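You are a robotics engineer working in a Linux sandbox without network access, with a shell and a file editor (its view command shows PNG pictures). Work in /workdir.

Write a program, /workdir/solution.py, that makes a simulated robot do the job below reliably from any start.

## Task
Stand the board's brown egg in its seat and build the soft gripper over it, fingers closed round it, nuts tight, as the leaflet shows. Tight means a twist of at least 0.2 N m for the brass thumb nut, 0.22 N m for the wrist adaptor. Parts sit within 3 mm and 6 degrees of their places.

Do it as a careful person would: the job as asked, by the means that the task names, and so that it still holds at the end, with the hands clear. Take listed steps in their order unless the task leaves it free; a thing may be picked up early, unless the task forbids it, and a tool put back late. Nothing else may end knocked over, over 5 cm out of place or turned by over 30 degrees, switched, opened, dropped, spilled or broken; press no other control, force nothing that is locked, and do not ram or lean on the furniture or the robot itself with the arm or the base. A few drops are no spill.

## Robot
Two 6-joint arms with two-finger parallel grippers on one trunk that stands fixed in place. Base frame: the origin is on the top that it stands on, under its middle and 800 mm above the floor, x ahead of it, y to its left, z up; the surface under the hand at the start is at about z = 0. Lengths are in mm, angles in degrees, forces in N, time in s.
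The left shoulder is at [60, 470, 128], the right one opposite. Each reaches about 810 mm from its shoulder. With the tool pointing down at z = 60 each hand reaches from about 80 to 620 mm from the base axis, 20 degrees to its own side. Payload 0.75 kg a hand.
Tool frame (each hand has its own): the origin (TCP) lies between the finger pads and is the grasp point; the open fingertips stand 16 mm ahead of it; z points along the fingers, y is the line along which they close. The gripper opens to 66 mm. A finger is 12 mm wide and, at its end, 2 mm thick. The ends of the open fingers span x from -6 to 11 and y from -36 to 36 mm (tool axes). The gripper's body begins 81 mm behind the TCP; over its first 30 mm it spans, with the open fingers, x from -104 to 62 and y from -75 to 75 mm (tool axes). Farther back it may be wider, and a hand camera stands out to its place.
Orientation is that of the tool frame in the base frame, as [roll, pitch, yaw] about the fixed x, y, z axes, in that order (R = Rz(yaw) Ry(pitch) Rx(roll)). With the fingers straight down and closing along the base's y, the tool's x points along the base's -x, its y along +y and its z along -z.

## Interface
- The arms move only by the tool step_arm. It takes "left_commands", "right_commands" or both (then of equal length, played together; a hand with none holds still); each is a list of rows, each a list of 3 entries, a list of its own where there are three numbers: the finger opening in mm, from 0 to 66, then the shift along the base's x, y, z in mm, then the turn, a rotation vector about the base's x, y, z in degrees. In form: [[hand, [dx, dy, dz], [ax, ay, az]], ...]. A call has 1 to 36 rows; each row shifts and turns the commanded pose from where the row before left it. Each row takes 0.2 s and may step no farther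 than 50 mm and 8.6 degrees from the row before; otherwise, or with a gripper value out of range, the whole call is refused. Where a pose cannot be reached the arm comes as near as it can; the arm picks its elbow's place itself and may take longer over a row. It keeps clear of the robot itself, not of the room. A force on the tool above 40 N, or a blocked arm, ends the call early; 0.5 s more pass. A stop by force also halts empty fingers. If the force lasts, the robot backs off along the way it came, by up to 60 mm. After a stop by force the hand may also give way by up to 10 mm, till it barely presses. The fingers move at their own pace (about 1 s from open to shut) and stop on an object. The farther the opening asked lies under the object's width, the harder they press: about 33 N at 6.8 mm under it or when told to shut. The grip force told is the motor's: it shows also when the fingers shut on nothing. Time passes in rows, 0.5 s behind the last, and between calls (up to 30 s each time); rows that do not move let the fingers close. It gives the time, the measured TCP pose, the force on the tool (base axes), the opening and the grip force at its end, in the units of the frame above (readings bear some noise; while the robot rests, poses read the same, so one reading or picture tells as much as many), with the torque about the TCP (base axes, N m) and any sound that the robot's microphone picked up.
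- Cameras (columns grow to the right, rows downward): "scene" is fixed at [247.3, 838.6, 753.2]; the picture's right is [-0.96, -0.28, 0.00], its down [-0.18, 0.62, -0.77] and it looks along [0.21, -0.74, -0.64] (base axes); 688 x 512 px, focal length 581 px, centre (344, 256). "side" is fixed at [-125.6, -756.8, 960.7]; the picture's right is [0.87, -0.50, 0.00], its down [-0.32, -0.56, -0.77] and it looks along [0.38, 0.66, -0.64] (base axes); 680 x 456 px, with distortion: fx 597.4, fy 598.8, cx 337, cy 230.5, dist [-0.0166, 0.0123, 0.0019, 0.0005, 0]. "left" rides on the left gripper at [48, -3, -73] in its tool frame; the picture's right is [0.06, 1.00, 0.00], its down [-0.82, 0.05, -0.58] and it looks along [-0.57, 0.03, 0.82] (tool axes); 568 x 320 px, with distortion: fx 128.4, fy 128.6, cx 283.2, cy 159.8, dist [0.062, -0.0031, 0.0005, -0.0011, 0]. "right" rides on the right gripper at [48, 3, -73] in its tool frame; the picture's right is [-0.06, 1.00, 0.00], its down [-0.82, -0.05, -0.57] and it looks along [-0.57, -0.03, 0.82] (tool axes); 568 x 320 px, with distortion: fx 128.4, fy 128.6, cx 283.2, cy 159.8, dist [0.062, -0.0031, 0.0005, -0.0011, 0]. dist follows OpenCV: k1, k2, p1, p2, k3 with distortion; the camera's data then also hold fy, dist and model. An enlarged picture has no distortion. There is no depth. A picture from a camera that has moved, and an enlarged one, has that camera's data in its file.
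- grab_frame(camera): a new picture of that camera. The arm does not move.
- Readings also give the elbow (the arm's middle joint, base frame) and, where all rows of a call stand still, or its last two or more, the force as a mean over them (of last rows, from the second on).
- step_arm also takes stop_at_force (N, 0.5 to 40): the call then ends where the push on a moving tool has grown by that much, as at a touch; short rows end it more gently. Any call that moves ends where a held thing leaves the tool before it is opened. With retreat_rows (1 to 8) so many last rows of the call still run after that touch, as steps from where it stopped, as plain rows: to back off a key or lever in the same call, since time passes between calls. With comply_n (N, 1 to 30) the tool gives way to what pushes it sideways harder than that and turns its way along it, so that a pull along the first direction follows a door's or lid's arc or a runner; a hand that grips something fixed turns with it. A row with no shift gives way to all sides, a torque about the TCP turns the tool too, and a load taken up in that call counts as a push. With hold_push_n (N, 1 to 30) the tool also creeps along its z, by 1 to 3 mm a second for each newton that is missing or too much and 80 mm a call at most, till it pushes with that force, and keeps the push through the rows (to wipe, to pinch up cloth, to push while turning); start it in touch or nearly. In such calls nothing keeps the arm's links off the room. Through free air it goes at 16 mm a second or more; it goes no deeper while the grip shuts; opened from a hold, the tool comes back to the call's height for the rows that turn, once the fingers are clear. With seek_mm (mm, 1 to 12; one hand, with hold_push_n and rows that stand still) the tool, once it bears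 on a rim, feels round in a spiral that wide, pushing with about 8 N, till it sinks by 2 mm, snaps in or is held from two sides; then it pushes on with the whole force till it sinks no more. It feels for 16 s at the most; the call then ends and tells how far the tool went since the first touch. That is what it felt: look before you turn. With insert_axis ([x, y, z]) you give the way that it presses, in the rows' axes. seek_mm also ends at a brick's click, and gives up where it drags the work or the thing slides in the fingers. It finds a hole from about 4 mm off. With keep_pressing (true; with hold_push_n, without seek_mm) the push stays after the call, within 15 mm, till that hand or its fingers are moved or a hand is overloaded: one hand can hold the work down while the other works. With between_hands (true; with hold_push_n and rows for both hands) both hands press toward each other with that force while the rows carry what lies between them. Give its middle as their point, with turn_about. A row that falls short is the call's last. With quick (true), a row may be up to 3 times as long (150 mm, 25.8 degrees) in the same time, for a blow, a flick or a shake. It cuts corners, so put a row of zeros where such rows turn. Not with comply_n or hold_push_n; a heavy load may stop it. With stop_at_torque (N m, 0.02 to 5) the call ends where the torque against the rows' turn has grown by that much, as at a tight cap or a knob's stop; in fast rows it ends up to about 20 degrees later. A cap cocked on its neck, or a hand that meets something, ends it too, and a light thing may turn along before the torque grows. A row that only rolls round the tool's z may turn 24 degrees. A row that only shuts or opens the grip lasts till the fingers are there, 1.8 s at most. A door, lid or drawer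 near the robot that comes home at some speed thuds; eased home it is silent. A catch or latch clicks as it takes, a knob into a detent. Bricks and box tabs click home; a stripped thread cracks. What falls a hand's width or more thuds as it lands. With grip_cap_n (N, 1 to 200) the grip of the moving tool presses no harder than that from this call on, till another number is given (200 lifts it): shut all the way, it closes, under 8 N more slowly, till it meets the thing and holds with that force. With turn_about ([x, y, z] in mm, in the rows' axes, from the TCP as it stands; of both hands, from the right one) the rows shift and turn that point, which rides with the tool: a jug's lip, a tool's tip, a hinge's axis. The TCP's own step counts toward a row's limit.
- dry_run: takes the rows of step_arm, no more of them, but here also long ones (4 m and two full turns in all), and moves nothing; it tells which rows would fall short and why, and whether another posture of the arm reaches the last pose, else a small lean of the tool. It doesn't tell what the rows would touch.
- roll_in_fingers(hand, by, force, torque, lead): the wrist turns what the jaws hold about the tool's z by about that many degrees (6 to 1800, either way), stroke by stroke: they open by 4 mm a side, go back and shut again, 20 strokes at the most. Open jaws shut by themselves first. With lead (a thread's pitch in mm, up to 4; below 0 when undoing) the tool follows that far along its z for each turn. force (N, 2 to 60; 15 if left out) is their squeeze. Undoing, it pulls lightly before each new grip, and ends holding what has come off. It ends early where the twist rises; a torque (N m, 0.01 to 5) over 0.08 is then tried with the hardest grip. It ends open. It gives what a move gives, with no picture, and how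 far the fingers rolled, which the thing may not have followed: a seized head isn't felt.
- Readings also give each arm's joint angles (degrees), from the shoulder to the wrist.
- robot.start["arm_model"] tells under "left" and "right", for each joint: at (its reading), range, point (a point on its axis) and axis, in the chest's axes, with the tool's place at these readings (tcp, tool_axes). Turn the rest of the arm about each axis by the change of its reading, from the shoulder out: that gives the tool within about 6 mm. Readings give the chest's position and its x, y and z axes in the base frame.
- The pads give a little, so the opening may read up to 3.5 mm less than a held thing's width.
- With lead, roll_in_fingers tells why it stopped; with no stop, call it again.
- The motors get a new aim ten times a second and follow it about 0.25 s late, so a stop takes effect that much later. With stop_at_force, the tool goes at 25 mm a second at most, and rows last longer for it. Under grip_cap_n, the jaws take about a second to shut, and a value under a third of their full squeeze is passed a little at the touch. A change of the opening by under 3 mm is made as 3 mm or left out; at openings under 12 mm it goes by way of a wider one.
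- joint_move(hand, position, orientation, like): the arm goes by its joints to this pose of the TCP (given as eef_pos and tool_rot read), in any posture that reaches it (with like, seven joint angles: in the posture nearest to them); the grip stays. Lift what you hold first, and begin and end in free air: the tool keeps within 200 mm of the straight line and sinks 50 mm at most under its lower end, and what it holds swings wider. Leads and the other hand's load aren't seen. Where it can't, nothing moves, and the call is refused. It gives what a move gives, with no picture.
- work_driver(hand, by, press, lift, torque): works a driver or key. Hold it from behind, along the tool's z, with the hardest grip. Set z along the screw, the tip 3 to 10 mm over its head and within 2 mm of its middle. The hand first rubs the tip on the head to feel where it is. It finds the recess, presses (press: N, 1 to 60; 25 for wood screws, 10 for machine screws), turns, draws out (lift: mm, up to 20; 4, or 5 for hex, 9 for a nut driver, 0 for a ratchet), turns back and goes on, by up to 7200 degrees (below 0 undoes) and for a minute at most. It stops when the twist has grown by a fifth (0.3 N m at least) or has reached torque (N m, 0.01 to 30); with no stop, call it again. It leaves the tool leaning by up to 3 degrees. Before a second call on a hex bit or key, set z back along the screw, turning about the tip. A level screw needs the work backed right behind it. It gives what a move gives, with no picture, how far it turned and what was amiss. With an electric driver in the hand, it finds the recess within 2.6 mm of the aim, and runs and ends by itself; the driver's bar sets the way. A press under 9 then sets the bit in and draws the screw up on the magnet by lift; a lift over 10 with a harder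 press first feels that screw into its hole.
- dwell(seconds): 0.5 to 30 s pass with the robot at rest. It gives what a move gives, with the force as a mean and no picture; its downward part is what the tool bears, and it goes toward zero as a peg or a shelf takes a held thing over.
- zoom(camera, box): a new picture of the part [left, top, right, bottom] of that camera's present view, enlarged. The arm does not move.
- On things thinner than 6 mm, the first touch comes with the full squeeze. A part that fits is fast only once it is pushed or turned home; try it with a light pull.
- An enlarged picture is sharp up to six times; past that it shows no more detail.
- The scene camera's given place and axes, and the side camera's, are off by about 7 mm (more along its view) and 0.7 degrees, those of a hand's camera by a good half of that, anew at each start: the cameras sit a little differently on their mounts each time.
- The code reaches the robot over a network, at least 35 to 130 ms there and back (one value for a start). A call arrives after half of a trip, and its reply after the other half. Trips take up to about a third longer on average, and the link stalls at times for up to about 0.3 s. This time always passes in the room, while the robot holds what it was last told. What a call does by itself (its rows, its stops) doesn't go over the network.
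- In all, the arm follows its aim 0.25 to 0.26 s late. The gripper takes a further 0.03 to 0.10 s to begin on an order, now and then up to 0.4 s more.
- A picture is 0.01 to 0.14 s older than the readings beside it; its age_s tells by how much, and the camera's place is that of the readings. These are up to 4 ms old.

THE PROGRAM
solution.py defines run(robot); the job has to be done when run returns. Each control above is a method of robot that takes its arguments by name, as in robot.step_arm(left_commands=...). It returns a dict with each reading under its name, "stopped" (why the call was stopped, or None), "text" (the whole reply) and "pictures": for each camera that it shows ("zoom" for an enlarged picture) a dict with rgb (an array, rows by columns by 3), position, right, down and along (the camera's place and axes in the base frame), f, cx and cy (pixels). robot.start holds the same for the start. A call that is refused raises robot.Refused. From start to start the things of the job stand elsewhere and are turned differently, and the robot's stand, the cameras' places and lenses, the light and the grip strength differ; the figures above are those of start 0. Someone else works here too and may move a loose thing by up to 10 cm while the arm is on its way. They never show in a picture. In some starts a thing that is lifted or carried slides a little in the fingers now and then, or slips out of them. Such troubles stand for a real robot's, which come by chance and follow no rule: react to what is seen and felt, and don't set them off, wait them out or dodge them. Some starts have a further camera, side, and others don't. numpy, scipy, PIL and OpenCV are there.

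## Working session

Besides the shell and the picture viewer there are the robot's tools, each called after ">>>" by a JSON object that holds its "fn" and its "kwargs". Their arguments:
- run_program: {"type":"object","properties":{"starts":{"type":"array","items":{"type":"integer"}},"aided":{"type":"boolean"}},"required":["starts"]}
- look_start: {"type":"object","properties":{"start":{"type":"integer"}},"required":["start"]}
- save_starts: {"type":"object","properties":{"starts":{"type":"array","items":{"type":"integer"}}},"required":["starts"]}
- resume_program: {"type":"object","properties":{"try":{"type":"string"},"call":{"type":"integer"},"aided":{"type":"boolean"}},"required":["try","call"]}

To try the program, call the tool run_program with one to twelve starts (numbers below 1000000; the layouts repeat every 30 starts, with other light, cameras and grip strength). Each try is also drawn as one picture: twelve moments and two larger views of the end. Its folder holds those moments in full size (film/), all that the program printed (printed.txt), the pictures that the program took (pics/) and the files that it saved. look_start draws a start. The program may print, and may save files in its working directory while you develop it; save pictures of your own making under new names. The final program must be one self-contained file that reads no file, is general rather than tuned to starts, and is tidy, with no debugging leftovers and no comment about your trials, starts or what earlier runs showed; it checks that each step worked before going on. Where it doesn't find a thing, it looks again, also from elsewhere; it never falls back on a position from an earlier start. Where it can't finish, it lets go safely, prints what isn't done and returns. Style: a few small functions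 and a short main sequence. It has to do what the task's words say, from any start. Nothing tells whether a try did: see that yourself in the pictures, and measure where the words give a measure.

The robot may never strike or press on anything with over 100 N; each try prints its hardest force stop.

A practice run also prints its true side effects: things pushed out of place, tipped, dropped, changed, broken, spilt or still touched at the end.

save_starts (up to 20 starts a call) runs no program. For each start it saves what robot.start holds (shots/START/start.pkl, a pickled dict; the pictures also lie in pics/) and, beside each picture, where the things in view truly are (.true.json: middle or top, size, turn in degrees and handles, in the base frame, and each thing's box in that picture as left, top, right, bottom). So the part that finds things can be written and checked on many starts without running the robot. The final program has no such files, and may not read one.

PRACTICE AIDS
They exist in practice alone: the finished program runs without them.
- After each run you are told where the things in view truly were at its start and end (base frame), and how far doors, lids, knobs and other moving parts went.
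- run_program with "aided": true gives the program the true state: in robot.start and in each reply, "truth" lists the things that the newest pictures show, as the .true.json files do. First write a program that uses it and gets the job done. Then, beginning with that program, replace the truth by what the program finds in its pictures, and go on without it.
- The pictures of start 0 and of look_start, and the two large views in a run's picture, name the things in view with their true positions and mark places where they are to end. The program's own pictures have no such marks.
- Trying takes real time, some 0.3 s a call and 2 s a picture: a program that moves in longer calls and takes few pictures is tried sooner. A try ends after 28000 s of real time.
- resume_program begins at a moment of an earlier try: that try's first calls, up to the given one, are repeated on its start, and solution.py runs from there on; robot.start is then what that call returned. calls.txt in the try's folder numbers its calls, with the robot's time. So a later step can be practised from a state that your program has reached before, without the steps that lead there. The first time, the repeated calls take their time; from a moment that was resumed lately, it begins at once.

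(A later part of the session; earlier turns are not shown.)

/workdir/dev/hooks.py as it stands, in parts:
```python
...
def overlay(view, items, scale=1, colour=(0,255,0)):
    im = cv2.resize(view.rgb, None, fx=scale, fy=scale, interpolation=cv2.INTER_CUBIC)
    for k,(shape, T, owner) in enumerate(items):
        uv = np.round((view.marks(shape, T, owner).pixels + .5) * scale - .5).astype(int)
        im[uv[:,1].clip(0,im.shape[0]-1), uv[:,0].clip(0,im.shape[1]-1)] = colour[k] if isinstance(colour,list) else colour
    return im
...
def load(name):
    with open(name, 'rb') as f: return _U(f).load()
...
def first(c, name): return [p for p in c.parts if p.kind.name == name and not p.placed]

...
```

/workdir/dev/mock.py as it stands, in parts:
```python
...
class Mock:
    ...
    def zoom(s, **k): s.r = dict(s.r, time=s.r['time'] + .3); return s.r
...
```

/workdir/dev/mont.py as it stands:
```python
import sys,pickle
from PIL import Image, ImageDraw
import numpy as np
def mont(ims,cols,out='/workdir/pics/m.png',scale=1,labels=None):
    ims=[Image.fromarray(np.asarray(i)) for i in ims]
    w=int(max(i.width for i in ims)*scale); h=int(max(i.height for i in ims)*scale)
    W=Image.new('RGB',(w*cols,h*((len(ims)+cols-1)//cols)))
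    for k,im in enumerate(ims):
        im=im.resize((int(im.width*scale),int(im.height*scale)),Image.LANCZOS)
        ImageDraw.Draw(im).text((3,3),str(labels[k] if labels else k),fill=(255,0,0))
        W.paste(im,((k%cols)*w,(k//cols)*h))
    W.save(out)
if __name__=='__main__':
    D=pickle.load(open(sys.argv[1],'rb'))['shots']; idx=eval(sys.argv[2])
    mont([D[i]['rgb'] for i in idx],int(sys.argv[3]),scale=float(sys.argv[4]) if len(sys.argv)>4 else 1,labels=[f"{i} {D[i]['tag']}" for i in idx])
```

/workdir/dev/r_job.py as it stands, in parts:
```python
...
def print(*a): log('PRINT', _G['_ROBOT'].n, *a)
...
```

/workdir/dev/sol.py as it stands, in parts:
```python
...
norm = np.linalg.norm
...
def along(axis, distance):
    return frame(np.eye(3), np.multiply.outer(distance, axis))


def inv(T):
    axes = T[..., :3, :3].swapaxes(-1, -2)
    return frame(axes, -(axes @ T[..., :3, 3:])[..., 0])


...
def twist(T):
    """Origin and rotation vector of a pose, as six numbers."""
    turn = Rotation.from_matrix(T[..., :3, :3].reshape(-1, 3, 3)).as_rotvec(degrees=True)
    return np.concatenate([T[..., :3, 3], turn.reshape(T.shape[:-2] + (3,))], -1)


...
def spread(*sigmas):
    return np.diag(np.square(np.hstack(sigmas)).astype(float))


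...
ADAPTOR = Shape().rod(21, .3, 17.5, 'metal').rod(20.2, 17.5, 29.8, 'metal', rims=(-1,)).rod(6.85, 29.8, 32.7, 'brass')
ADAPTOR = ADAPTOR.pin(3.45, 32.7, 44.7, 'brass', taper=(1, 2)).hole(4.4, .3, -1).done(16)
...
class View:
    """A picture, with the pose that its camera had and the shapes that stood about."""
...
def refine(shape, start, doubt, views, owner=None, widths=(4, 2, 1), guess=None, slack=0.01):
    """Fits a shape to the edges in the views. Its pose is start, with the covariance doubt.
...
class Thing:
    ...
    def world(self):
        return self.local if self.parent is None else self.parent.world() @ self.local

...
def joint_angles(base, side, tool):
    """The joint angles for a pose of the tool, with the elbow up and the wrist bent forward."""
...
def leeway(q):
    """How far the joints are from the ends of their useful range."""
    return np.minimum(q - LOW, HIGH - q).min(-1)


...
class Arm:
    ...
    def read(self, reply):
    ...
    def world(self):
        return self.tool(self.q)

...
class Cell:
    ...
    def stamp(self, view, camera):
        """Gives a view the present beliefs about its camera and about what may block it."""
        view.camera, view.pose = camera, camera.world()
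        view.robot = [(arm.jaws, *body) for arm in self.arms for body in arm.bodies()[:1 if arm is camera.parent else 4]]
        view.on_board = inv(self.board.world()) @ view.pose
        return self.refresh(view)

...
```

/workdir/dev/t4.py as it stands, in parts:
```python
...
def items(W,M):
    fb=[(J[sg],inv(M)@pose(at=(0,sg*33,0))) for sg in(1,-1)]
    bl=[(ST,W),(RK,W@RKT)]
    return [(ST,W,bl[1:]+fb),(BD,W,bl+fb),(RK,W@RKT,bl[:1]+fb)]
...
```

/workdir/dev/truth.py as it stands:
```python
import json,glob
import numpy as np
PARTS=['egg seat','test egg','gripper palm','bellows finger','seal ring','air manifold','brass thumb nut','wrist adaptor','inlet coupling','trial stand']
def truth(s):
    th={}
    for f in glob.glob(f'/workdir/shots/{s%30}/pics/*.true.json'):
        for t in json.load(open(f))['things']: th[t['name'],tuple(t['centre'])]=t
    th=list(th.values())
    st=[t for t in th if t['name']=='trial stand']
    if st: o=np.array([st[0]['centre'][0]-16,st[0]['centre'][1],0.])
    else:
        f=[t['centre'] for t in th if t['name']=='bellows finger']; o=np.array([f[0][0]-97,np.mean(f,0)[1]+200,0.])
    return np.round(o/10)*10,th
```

View /workdir/pics/m.png

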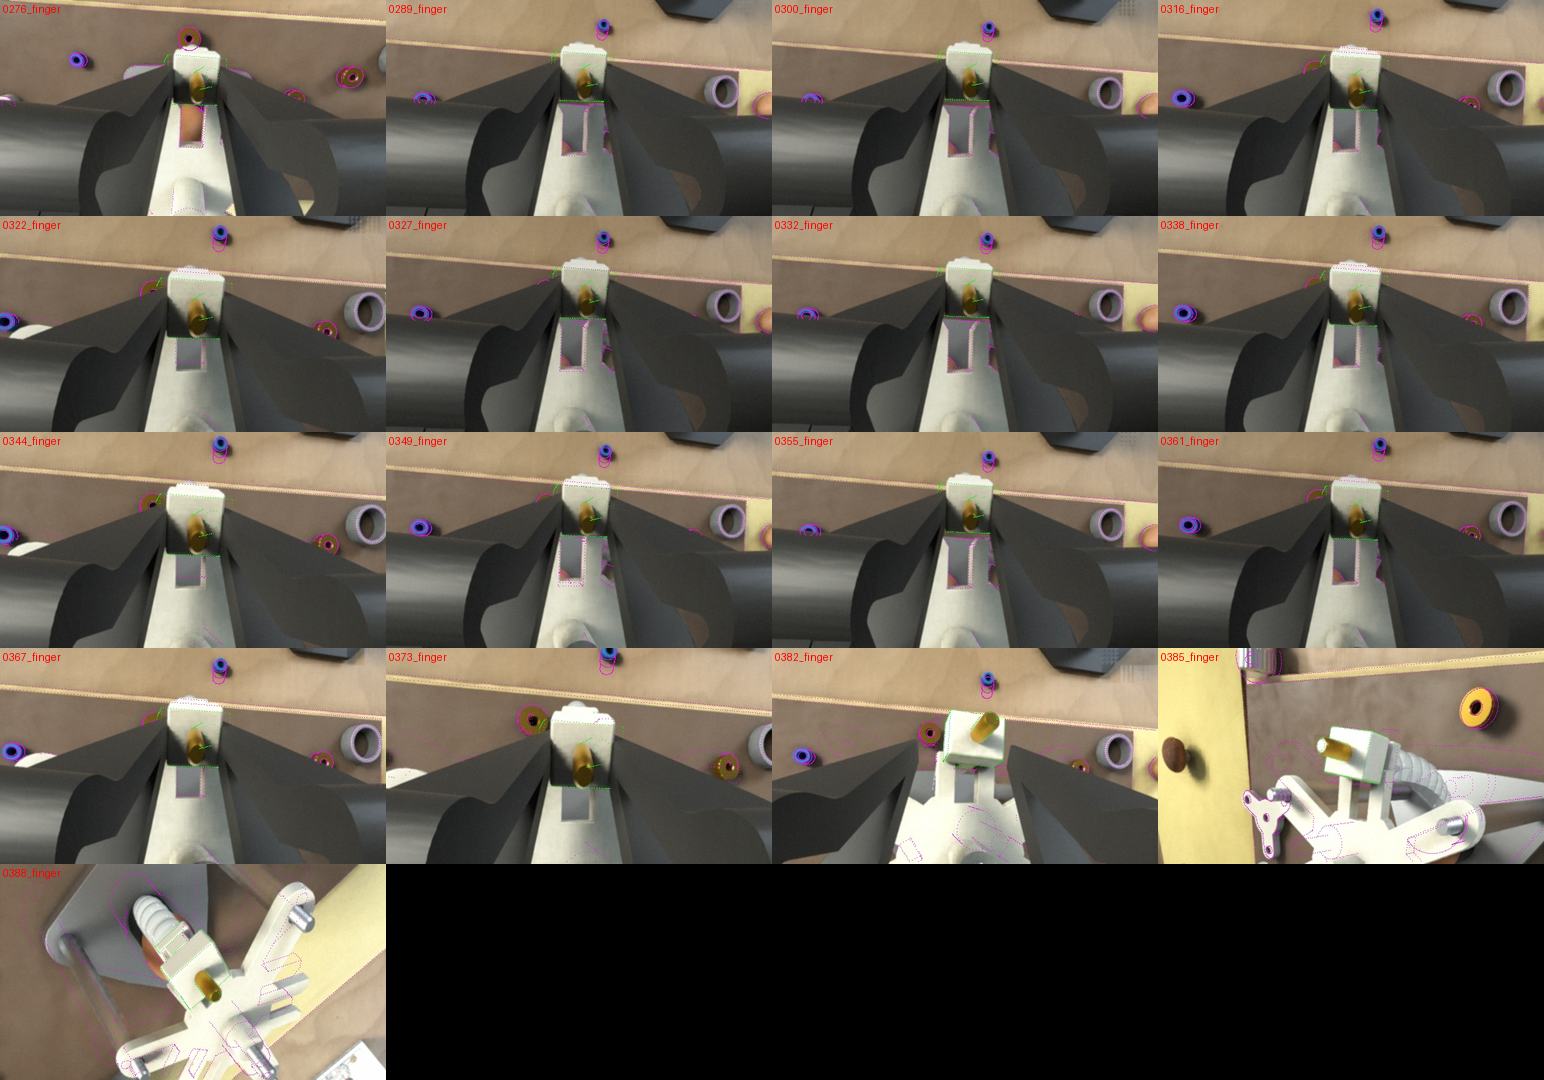

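```bash
cd /workdir/dev; awk '/FIT ring 1/,/TIME UP/' ../runs/041_start1/log.txt | grep -E "^(FIT|pick|easiest|insert|screw|confirm)|press|enter|align|misfit|wind|tighten|stroke" | sed 's/cpu [0-9.]*//; s/mean.*w / w /' | cut -c1-200 | uniq -w 22; grep -h misfit ../runs/041_start2/log.txt | tail -2
```

```text
FIT ring 1
easiest calls 840-840 t 798  ring [-20.5 203.9   6.2] tilt 178 left theta 160 tilt 18 rest None
confirm ring calls 840-847 t 813  [-20.4 204.8   6.6] tilt 1
easiest calls 847-847 t 813  ring [-20.4 204.8   6.6] tilt 1 left theta 20 tilt 19 rest None
pick ring calls 847-858 t 826  back 50 width 10.7 off [-0.3  0.1 -0.3  0.2  0.5  0. ]
    align 870-877 [ 0.5 -0.   0.2  0.7  0.3  0. ] doubt [0.4 0.6 0.7 0.9 0.8 0.2]
    enter True -0.0,0.1,0.2|-4  -0.3,-0.2,-0.8|-1  -0.1,-0.1,-1.9|-0  -0.1,-0.3,-2.0|-1  0.0,-0.0,-3.8|0  0.3,0.1,-4.5|2  0.3,0.0,-5.0|2  0.1,-0.0,-5.1|0  0.0,0.2,-5.7|4
    press 887 3 {} went [-0.2  0.2 -1.2] err [-0.1 -0.  15.1  0.8  0.1  0.1] F [ 3.7 -7.7  5.2]  w 9.6 t 1.8 
    press 888 3 {} went [-0.  -0.  -0.9] err [ 0.   0.  14.3  0.9 -0.1  0.1] F [ 4.7 -9.7  7.5]  w 9.6 t 1.8 
    press 889 3 {} went [-0.1  0.2 -0.7] err [-0.1 -0.1 13.6  0.9 -0.1  0.1] F [ 4.4 -7.5  7.7]  w 9.6 t 1.8 
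    press 890 3 {} went [ 0.1 -0.1 -0.2] err [-0.   0.  13.4  1.  -0.2  0.1] F [ 3.7 -7.6  7. ]  w 9.6 t 1.8 
    press 891 8 {} went [-0.1  0.4 -1.2] err [-0.1 -0.  12.2  1.6 -0.7  0. ] F [ 2.7 -5.3  6.9]  w 9.6 t 1.7 
    press 892 8 {} went [ 0.1 -0.1 -0.6] err [ 0.   0.2 11.7  2.  -0.9 -0. ] F [ 2.3 -4.5  9.7]  w 9.6 t 1.8 
    press 893 8 {} went [-0.1  0.2 -0.2] err [-0.   0.1 11.5  2.3 -1.2 -0.1] F [ 3.5 -5.7 10.1]  w 9.6 t 1.8 
    press 894 14 {} went [ 0.   0.1 -0.7] err [ 0.2  0.4 10.9  3.2 -1.8 -0.2] F [ 2.  -4.1 16.2]  w 9.6 t 1.8 
    press 895 14 {} went [ 0.2 -0.1 -0.9] err [ 0.3  0.8 10.1  3.5 -2.1 -0.3] F [ 1.4 -2.4 18.4]  w 9.6 t 1.8 
    press 896 14 {} went [-0.2 -0.3 -0.5] err [ 0.7  0.7  9.6  3.7 -2.2 -0.3] F [ 0.4 -1.  17.4]  w 9.6 t 1.8 
    press 897 14 {} went [ 0.3 -0.2 -0.8] err [ 0.8  1.1  8.8  3.7 -2.2 -0.3] F [ 0.1 -1.6 16.9]  w 9.6 t 1.8 
    press 898 14 {} went [-0.  -0.1 -0.7] err [ 0.9  1.2  8.1  3.8 -2.3 -0.3] F [ 1.3 -4.2 18.2]  w 9.6 t 1.7 
    press 899 14 {} went [  1.   -0.5 -12. ] err [ 0.7  2.1 -3.9  3.  -1.7 -0.2] F [ 3.9 -8.1 13.6]  w 14.1 t 2.3 
insert calls 870-899 t 874  
    misfit 3.9 mm 3.8 deg [-0.9  2.  -2.9 -3.5 -1.4 -0.2] doubt [0.5 0.9 1.1 1.4 1.4 0. ]
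    misfit 0.5 mm 4.6 deg [ 0.2 -0.1 -0.3 -4.6 -0.7 -0.2] doubt [0.1 0.3 0.4 1.  1.  0. ]
FIT manifold 1
confirm manifold calls 911-918 t 895  [   6.8 -279.1    7. ] tilt 1
easiest calls 918-918 t 895  manifold [   6.8 -279.1    7. ] tilt 1 right theta 30 tilt 30 rest None
pick manifold calls 918-930 t 908  back 50 width 20.7 off [-0.2 -0.2 -0.6 -0.9  0.8 -0.4]
    align 942-969 [ 0.2 -0.1 -0.5 -0.3  0.2  0.1] doubt [0.3 0.5 0.5 0.3 0.3 0.2]
    enter True -0.1,-0.5,-0.3|-6  -0.6,-0.4,-3.8|-1  -0.5,-0.2,-5.4|-0  -0.2,0.2,-8.7|-2
    press 974 3 {} went [ -0.4  -0.5 -10.9] err [ 0.1  0.4  8.  -0.6  0.4 -0.4] F [5.7 8.3 7.5]  w 20.7 t 1.8 
    press 975 3 {} went [ 0.1 -0.1 -0.7] err [ 0.   0.4  7.3 -0.7  0.5 -0.4] F [5.  7.9 5.4]  w 20.7 t 1.7 
    press 976 3 {} went [-0.2 -0.2 -0.5] err [ 0.2  0.6  6.7 -0.9  0.6 -0.3] F [3.9 6.3 3.4]  w 20.7 t 1.8 
    press 977 3 {} went [-0.3  0.  -0.5] err [ 0.5  0.4  6.  -1.1  0.8 -0.4] F [4.6 6.4 4.9]  w 20.7 t 1.8 
    press 978 3 {} went [ 0.1 -0.1 -0.7] err [ 0.4  0.6  5.3 -1.1  0.8 -0.3] F [4.  5.2 4.2]  w 20.7 t 1.8 
    press 979 3 {} went [-0.1 -0.  -1.1] err [ 0.5  0.6  4.2 -1.1  0.8 -0.3] F [3.6 8.1 5.8]  w 20.7 t 1.8 
    press 980 8 {} went [-0.2  0.6 -5.9] err [ 0.4 -0.2 -1.9 -1.4  1.1 -0.1] F [5.  9.  7.8]  w 20.7 t 1.7 
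    press 981 8 {} went [-0.3 -0.4 -4.3] err [ 0.7  0.2 -6.3 -1.5  1.3 -0.1] F [3.9 6.4 6.1]  w 20.7 t 1.8 
    press 982 8 {} went [-0.  -0.1 -0.2] err [ 0.6  0.2 -6.6 -1.7  1.4 -0.1] F [3.4 4.3 9.2]  w 20.7 t 1.8 
insert calls 942-982 t 957  
    misfit 1.9 mm 3.3 deg [-0.7  0.6 -1.8  2.7  1.8  0.5] doubt [0.3 0.2 0.5 0.6 0.4 0.4]
    misfit 1.2 mm 3.3 deg [-1.1  0.5 -0.8  2.8  1.6  0.6] doubt [0.2 0.2 0.3 0.3 0.2 0.2]
FIT adaptor 1
confirm adaptor calls 993-999 SETBACK the adaptor is not where it was seen
easiest calls 1015-1015 t 988  adaptor [ -91.9 -330.9    0.6] tilt 90 right theta 60 tilt 40 rest None
pick adaptor calls 1015-1026 t 1002  back 50 width 40.7 off [-0.1 -0.  -1.2 -0.2 -0.4 -0.2]
    align 1038-1063 [ 0.4 -0.1 -0.7  0.2  0.3 -0.5] doubt [0.2 0.3 0.5 0.4 0.3 0.1]
    enter True 0.6,0.2,-1.7|-4  0.2,0.3,-1.9|-1  0.5,-0.4,-5.5|-1
    press 1067 2 {} went [ 0.6  0.1 -6. ] err [-0.2 -0.3 -1.4 -0.4  0.8 -0.9] F [6.  3.1 6.4]  w 40.7 t 1.8 
    press 1068 2 {} went [0. 0. 0.] err [-0.2 -0.3 -1.4 -0.4  0.8 -0.9] F [1.2 0.1 3.8]  w 40.7 t 1.8 
insert calls 1038-1068 t 1040  
    stroke left worth 3.7 lean 24 angle 82
    stroke right worth 4.7 lean 24 angle 105
    wind 1089 t 1063 [-0.1,1.6,14.8 F-3,-3,-0 T-0.00/-0.04 w40.7] -> [0.3,2.4,14.8 F5,7,4 T0.01/0.13 w40.7] tilt 0.8 stand [-1.  -9.9  6.4] h 201.2 
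    wind 1090 t 1065 [0.3,2.4,14.8 F5,7,4 T0.01/0.13 w40.7] -> [-1.1,1.2,14.1 F-4,-10,-2 T0.06/0.12 w40.7] tilt 0.4 stand [-1.  -9.9  6.4] h 201.2 
    wind 1099 t 1076 [-0.5,-0.0,14.1 F4,5,1 T-0.08/-0.03 w41.4] -> [-0.8,0.6,11.8 F3,4,1 T0.03/0.10 w41.4] tilt 0.6 stand [-0.7 -9.7  6.5] h 201.4 
    wind 1100 t 1078 [-0.8,0.6,11.8 F3,4,1 T0.03/0.10 w41.4] -> [-0.4,1.3,11.3 F-4,-10,0 T0.03/0.13 w41.4] tilt 0.7 stand [-0.7 -9.7  6.5] h 201.4 
    wind 1108 t 1089 [-0.9,0.9,11.7 F10,9,6 T-0.01/0.11 w40.7] -> [-0.5,0.4,11.4 F4,10,5 T0.08/0.12 w40.7] tilt 0.6 stand [-0.4 -9.5  6.4] h 201.3 
    wind 1109 t 1091 [-0.5,0.4,11.4 F4,10,5 T0.08/0.12 w40.7] -> [-1.4,0.7,11.1 F-2,-9,0 T-0.05/0.11 w40.7] tilt 0.1 stand [-0.4 -9.5  6.4] h 201.3 
    wind 1118 t 1103 [-0.8,-0.2,12.9 F9,10,6 T-0.17/-0.07 w41.4] -> [-1.1,-0.1,12.5 F5,8,4 T0.02/0.11 w41.4] tilt 0.6 stand [-0.2 -9.6  6.6] h 201.0 
    wind 1119 t 1105 [-1.1,-0.1,12.5 F5,8,4 T0.02/0.11 w41.4] -> [-1.7,0.5,12.5 F-4,-10,-0 T0.06/0.17 w41.4] tilt 0.8 stand [-0.2 -9.6  6.6] h 201.0 
    wind 1127 t 1115 [-1.1,-0.3,15.5 F7,8,2 T0.01/0.05 w41.1] -> [-1.6,-0.1,14.9 F4,7,6 T0.05/0.10 w41.1] tilt 0.7 stand [ 0.1 -9.3  6.6] h 200.7 
    wind 1128 t 1117 [-1.6,-0.1,14.9 F4,7,6 T0.05/0.10 w41.1] -> [-1.1,1.4,15.0 F-4,-13,-3 T0.12/0.20 w41.1] tilt 0.9 stand [ 0.1 -9.3  6.6] h 200.7 
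    wind 1135 t 1128 [-0.5,-0.2,14.4 F10,10,6 T-0.14/-0.04 w41.1] -> [-0.8,-1.1,13.8 F4,9,6 T-0.00/0.10 w41.1] tilt 0.7 stand [ 0.2 -9.   6.3] h 200.4 
    wind 1136 t 1130 [-0.8,-1.1,13.8 F4,9,6 T-0.00/0.10 w41.1] -> [-2.2,1.6,15.2 F-4,-13,-2 T0.09/0.16 w41.1] tilt 0.4 stand [ 0.2 -9.   6.3] h 200.4 
    wind 1145 t 1142 [-0.9,-0.5,15.0 F-2,-2,-0 T-0.12/-0.13 w41.1] -> [-1.8,0.3,15.8 F5,5,2 T0.01/0.16 w41.1] tilt 0.8 stand [ 0.3 -8.8  6.3] h 199.9 
    wind 1146 t 1144 [-1.8,0.3,15.8 F5,5,2 T0.01/0.16 w41.1] -> [-1.2,0.9,14.7 F-5,-11,-1 T0.08/0.14 w41.1] tilt 0.6 stand [ 0.3 -8.8  6.3] h 199.9 
    misfit 2.1 mm 1.1 deg [-0.5 -0.7 -1.9 -0.5 -0.9  0.5] doubt [0.2 0.2 0.8 0.6 0.4 0.3]
    misfit 1.1 mm 0.4 deg [-0.7 -0.5 -0.7  0.   0.   0.4] doubt [0.1 0.1 0.2 0.3 0.2 0.2]
```

```bash
cd /workdir/dev; export OMP_NUM_THREADS=1; python3 - <<'E'
import re
print(open('../runs/041_start2/calls.txt').read().split('\n')[923:931])
import glob; print([f.split('/')[-1] for f in sorted(glob.glob('../runs/041_start2/pics/*.png'))][-32:-14])
from truth import truth
t=truth(2)
print(t if isinstance(t,str) else [ (k,v) for k,v in (t.items() if isinstance(t,dict) else enumerate(t)) if 'adaptor' in str(k)+str(v)][:2])
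E
cat > t41.py <<'E'
from sol import *
exec(open('hooks.py').read())
import json,glob
def vf(c,folder,k,name=None):
    f = glob.glob('/workdir/runs/%s/pics/%03d_*.png' % (folder, k))[0]
    p = json.load(open(f[:-3] + 'json')); p['rgb'] = cv2.imread(f)[..., ::-1].copy(); v = View(p)
    arm=min(c.arms,key=lambda a: -leeway(joint_angles(a.shoulder, a.side, v.told @ inv(a.camera.mounts[0])))) if name is None else c.arms[name=='right']
    arm.q=joint_angles(arm.shoulder, arm.side, v.told @ inv(arm.camera.mounts[0]))
    return c.stamp(v, arm.camera)
if __name__=='__main__':
  c,_=load('../runs/041_start2/ck_930.pkl'); CELL=c
  p=first(c,'adaptor')[0]; print(twist(p.local))
  from mont import mont
  ims=[]
  for k in (930,925):
    v=vf(c,'041_start2',k,'right')
    for z in np.arange(42,56,1.5):
        T=p.parent.world()@along(Z,z); f=refine(ADAPTOR,T,spread(.4,.4,.5,1,1,0),[v],p,(2,1)); print(k,z,'%.2f'%f.score,f.step)
    best=max([refine(ADAPTOR,p.parent.world()@along(Z,z),spread(.4,.4,1,1,1,0),[v],p,(2,1)) for z in range(42,56)],key=lambda f:f.score)
    ims+=[overlay(v,[(ADAPTOR,best.pose,p)],2)[:, 250:900],cv2.resize(v.rgb,None,fx=2,fy=2)[:,250:900]]
  mont(ims[:2],2)
E
python3 t41.py
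```

```text
['924 931.6 s grab_frame', '925 932.0 s zoom', '926 933.0 s step_arm', '927 933.8 s step_arm', '928 934.5 s step_arm', '929 934.5 s grab_frame', '930 935.0 s zoom', '931 936.1 s step_arm']
['917_right.png', '918_zoom.png', '921_right.png', '922_zoom.png', '924_right.png', '925_zoom.png', '927_right.png', '928_zoom.png', '932_right.png', '933_zoom.png', '942_zoom.png', '944_right.png', '945_zoom.png', '947_right.png', '948_zoom.png', '951_zoom.png', '953_zoom.png', '955_zoom.png']
[(1, [{'name': 'egg seat', 'centre': [343.0, 213.0, 37.0], 'size': [36.0, 36.0, 28.0], 'yaw': 69.0, 'tilt': 0, 'foot_top_z': [23.0, 51.0], 'box': [338, 103, 361, 124]}, {'name': 'test egg', 'centre': [280.0, 208.0, 53.0], 'size': [43.0, 43.0, 57.0], 'yaw': -90.0, 'tilt': 0, 'foot_top_z': [25.0, 82.0], 'box': [348, 61, 381, 92]}, {'name': 'gripper palm', 'centre': [483.0, 190.0, 52.0], 'size': [145.0, 138.0, 58.0], 'yaw': 140.0, 'tilt': 0, 'foot_top_z': [23.0, 81.0], 'box': [301, 145, 337, 188]}, {'name': 'bellows finger', 'centre': [457.0, -194.0, 109.0], 'size': [29.0, 28.0, 142.0], 'yaw': 0.0, 'tilt': 0, 'foot_top_z': [38.0, 180.0], 'box': [95, 133, 172, 166]}, {'name': 'seal ring', 'centre': [514.0, -186.0, 23.0], 'size': [16.0, 16.0, 10.0], 'yaw': -37.0, 'tilt': 41, 'foot_top_z': [12.0, 33.0]}, {'name': 'bellows finger', 'centre': [457.0, -250.0, 109.0], 'size': [29.0, 28.0, 142.0], 'yaw': 0.0, 'tilt': 0, 'foot_top_z': [38.0, 180.0], 'box': [51, 128, 146, 165]}, {'name': 'seal ring', 'centre': [397.0, -331.0, 28.0], 'size': [16.0, 16.0, 10.0], 'yaw': -132.0, 'tilt': 0, 'foot_top_z': [23.0, 33.0], 'box': [84, 98, 99, 108]}, {'name': 'bellows finger', 'centre': [457.0, -306.0, 109.0], 'size': [29.0, 28.0, 142.0], 'yaw': 0.0, 'tilt': 0, 'foot_top_z': [38.0, 180.0], 'box': [-8, 125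, 118, 173]}, {'name': 'seal ring', 'centre': [349.0, -184.0, 28.0], 'size': [16.0, 16.0, 10.0], 'yaw': 4.0, 'tilt': 0, 'foot_top_z': [23.0, 33.0], 'box': [154, 89, 165, 94]}, {'name': 'air manifold', 'centre': [259.0, -206.0, 29.0], 'size': [91.0, 82.0, 12.0], 'yaw': -90.0, 'tilt': 0, 'foot_top_z': [23.0, 35.0], 'box': [88, -13, 161, 60]}, {'name': 'brass thumb nut', 'centre': [275.0, -21.0, 30.0], 'size': [26.0, 26.0, 15.0], 'yaw': 77.0, 'tilt': 0, 'foot_top_z': [23.0, 38.0], 'box': [227, 47, 244, 67]}, {'name': 'brass thumb nut', 'centre': [343.0, 150.0, 30.0], 'size': [26.0, 26.0, 15.0], 'yaw': -90.0, 'tilt': 0, 'foot_top_z': [23.0, 38.0], 'box': [313, 103, 326, 117]}, {'name': 'brass thumb nut', 'centre': [267.0, 72.0, 30.0], 'size': [26.0, 26.0, 15.0], 'yaw': 37.0, 'tilt': 0, 'foot_top_z': [23.0, 38.0], 'box': [280, 50, 295, 69]}, {'name': 'wrist adaptor', 'centre': [315.0, -340.0, 45.0], 'size': [42.0, 42.0, 45.0], 'yaw': 14.0, 'tilt': 0, 'foot_top_z': [23.0, 68.0], 'box': [1, 27, 72, 67]}, {'name': 'inlet coupling', 'centre': [349.0, 56.0, 30.0], 'size': [16.0, 16.0, 26.0], 'yaw': 166.0, 'tilt': 88, 'foot_top_z': [19.0, 41.0], 'box': [269, 101, 282, 113]}, {'name': 'trial stand', 'centre': [376.0, -50.0, 110.0], 'size': [157.0, 144.0, 174.0], 'yaw': -90.0, 'tilt': 0, 'foot_top_z': [23.0, 196.0], 'box': [64, 63, 264, 141]}])]
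[ 0.9  0.6 54.7 -1.5  0.4 -0. ]Traceback (most recent call last):
  File "/workdir/dev/t41.py", line 16, in <module>
    v=vf(c,'041_start2',k,'right')
  File "/workdir/dev/t41.py", line 5, in vf
    f = glob.glob('/workdir/runs/%s/pics/%03d_*.png' % (folder, k))[0]
        ~~~~~~~~~~~~~~~~~~~~~~~~~~~~~~~~~~~~~~~~~~~~~~~~~~~~~~~~~~~^^^
IndexError: list index out of range
```

View /workdir/pics/m.png

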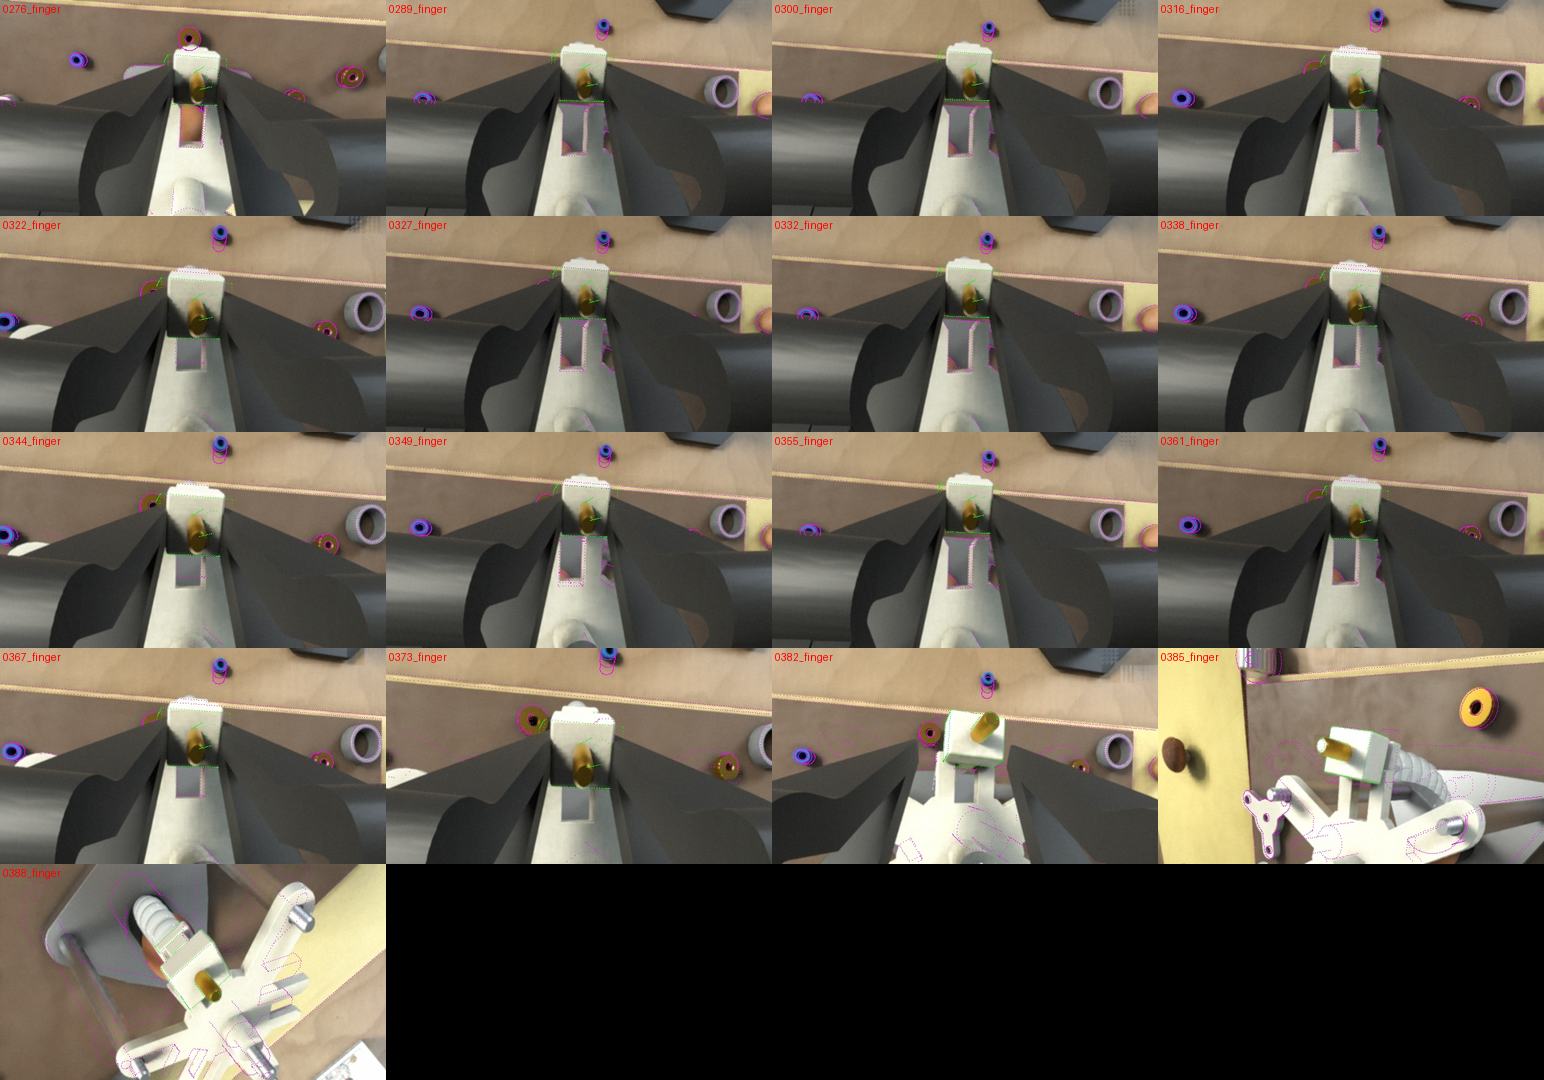

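```bash
cd /workdir/dev; export OMP_NUM_THREADS=1; cat >> hooks.py <<'E'
def last_view(c, folder, arm):
    """The enlarged picture that was taken nearest to where the arm stands."""
    import json, glob
    at = (arm.reading @ arm.camera.mounts[0])[:3, 3]
    f = min(glob.glob('/workdir/runs/%s/pics/*zoom.json' % folder), key=lambda f: norm(json.load(open(f))['position'] - at))
    p = json.load(open(f)); p['rgb'] = cv2.imread(f[:-4] + 'png')[..., ::-1].copy()
    return c.stamp(View(p), arm.camera)
E
cat > t41.py <<'E'
from sol import *
exec(open('hooks.py').read())
c,_=load('../runs/041_start2/ck_930.pkl'); CELL=c
p=first(c,'adaptor')[0]
from mont import mont
v=last_view(c,'041_start2',c.arms[1])
for z in np.arange(42,56,1.5):
    T=p.parent.world()@along(Z,z); f=refine(ADAPTOR,T,spread(.4,.4,.5,1,1,0),[v],p,(2,1)); print(z,'%.2f'%f.score,f.step)
best=max([refine(ADAPTOR,p.parent.world()@along(Z,z),spread(.4,.4,1,1,1,0),[v],p,(2,1)) for z in range(42,56)],key=lambda f:f.score)
mont([overlay(v,[(ADAPTOR,best.pose,p)],2)[:, 250:900],cv2.resize(v.rgb,None,fx=2,fy=2)[:,250:900]],2,scale=.8)
E
python3 t41.py
```

```text
42.0 0.23 [ 0.5 -0.3 -0.1 -0.3 -0.9 -0. ]
43.5 0.27 [-0.1 -0.3  0.4  0.4  0.1  0. ]
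45.0 0.31 [-0.2 -0.5  0.6 -0.1  0.2  0. ]
46.5 0.32 [-0.2  0.2  0.4 -1.6 -0.1 -0. ]
48.0 0.65 [-0.3  0.7  1.2 -0.1 -0.2 -0. ]
49.5 0.65 [-0.2  0.3  0.4 -0.1 -0.2  0. ]
51.0 0.65 [-0.1 -0.2 -0.4 -0.1 -0.2 -0. ]
52.5 0.65 [-0.  -0.6 -1.2 -0.  -0.2 -0. ]
54.0 0.48 [ 0.1 -0.8 -0.2  1.3  0.2 -0. ]
55.5 0.30 [-0.1 -0.6 -0.2  0.5  0.6 -0. ]
```

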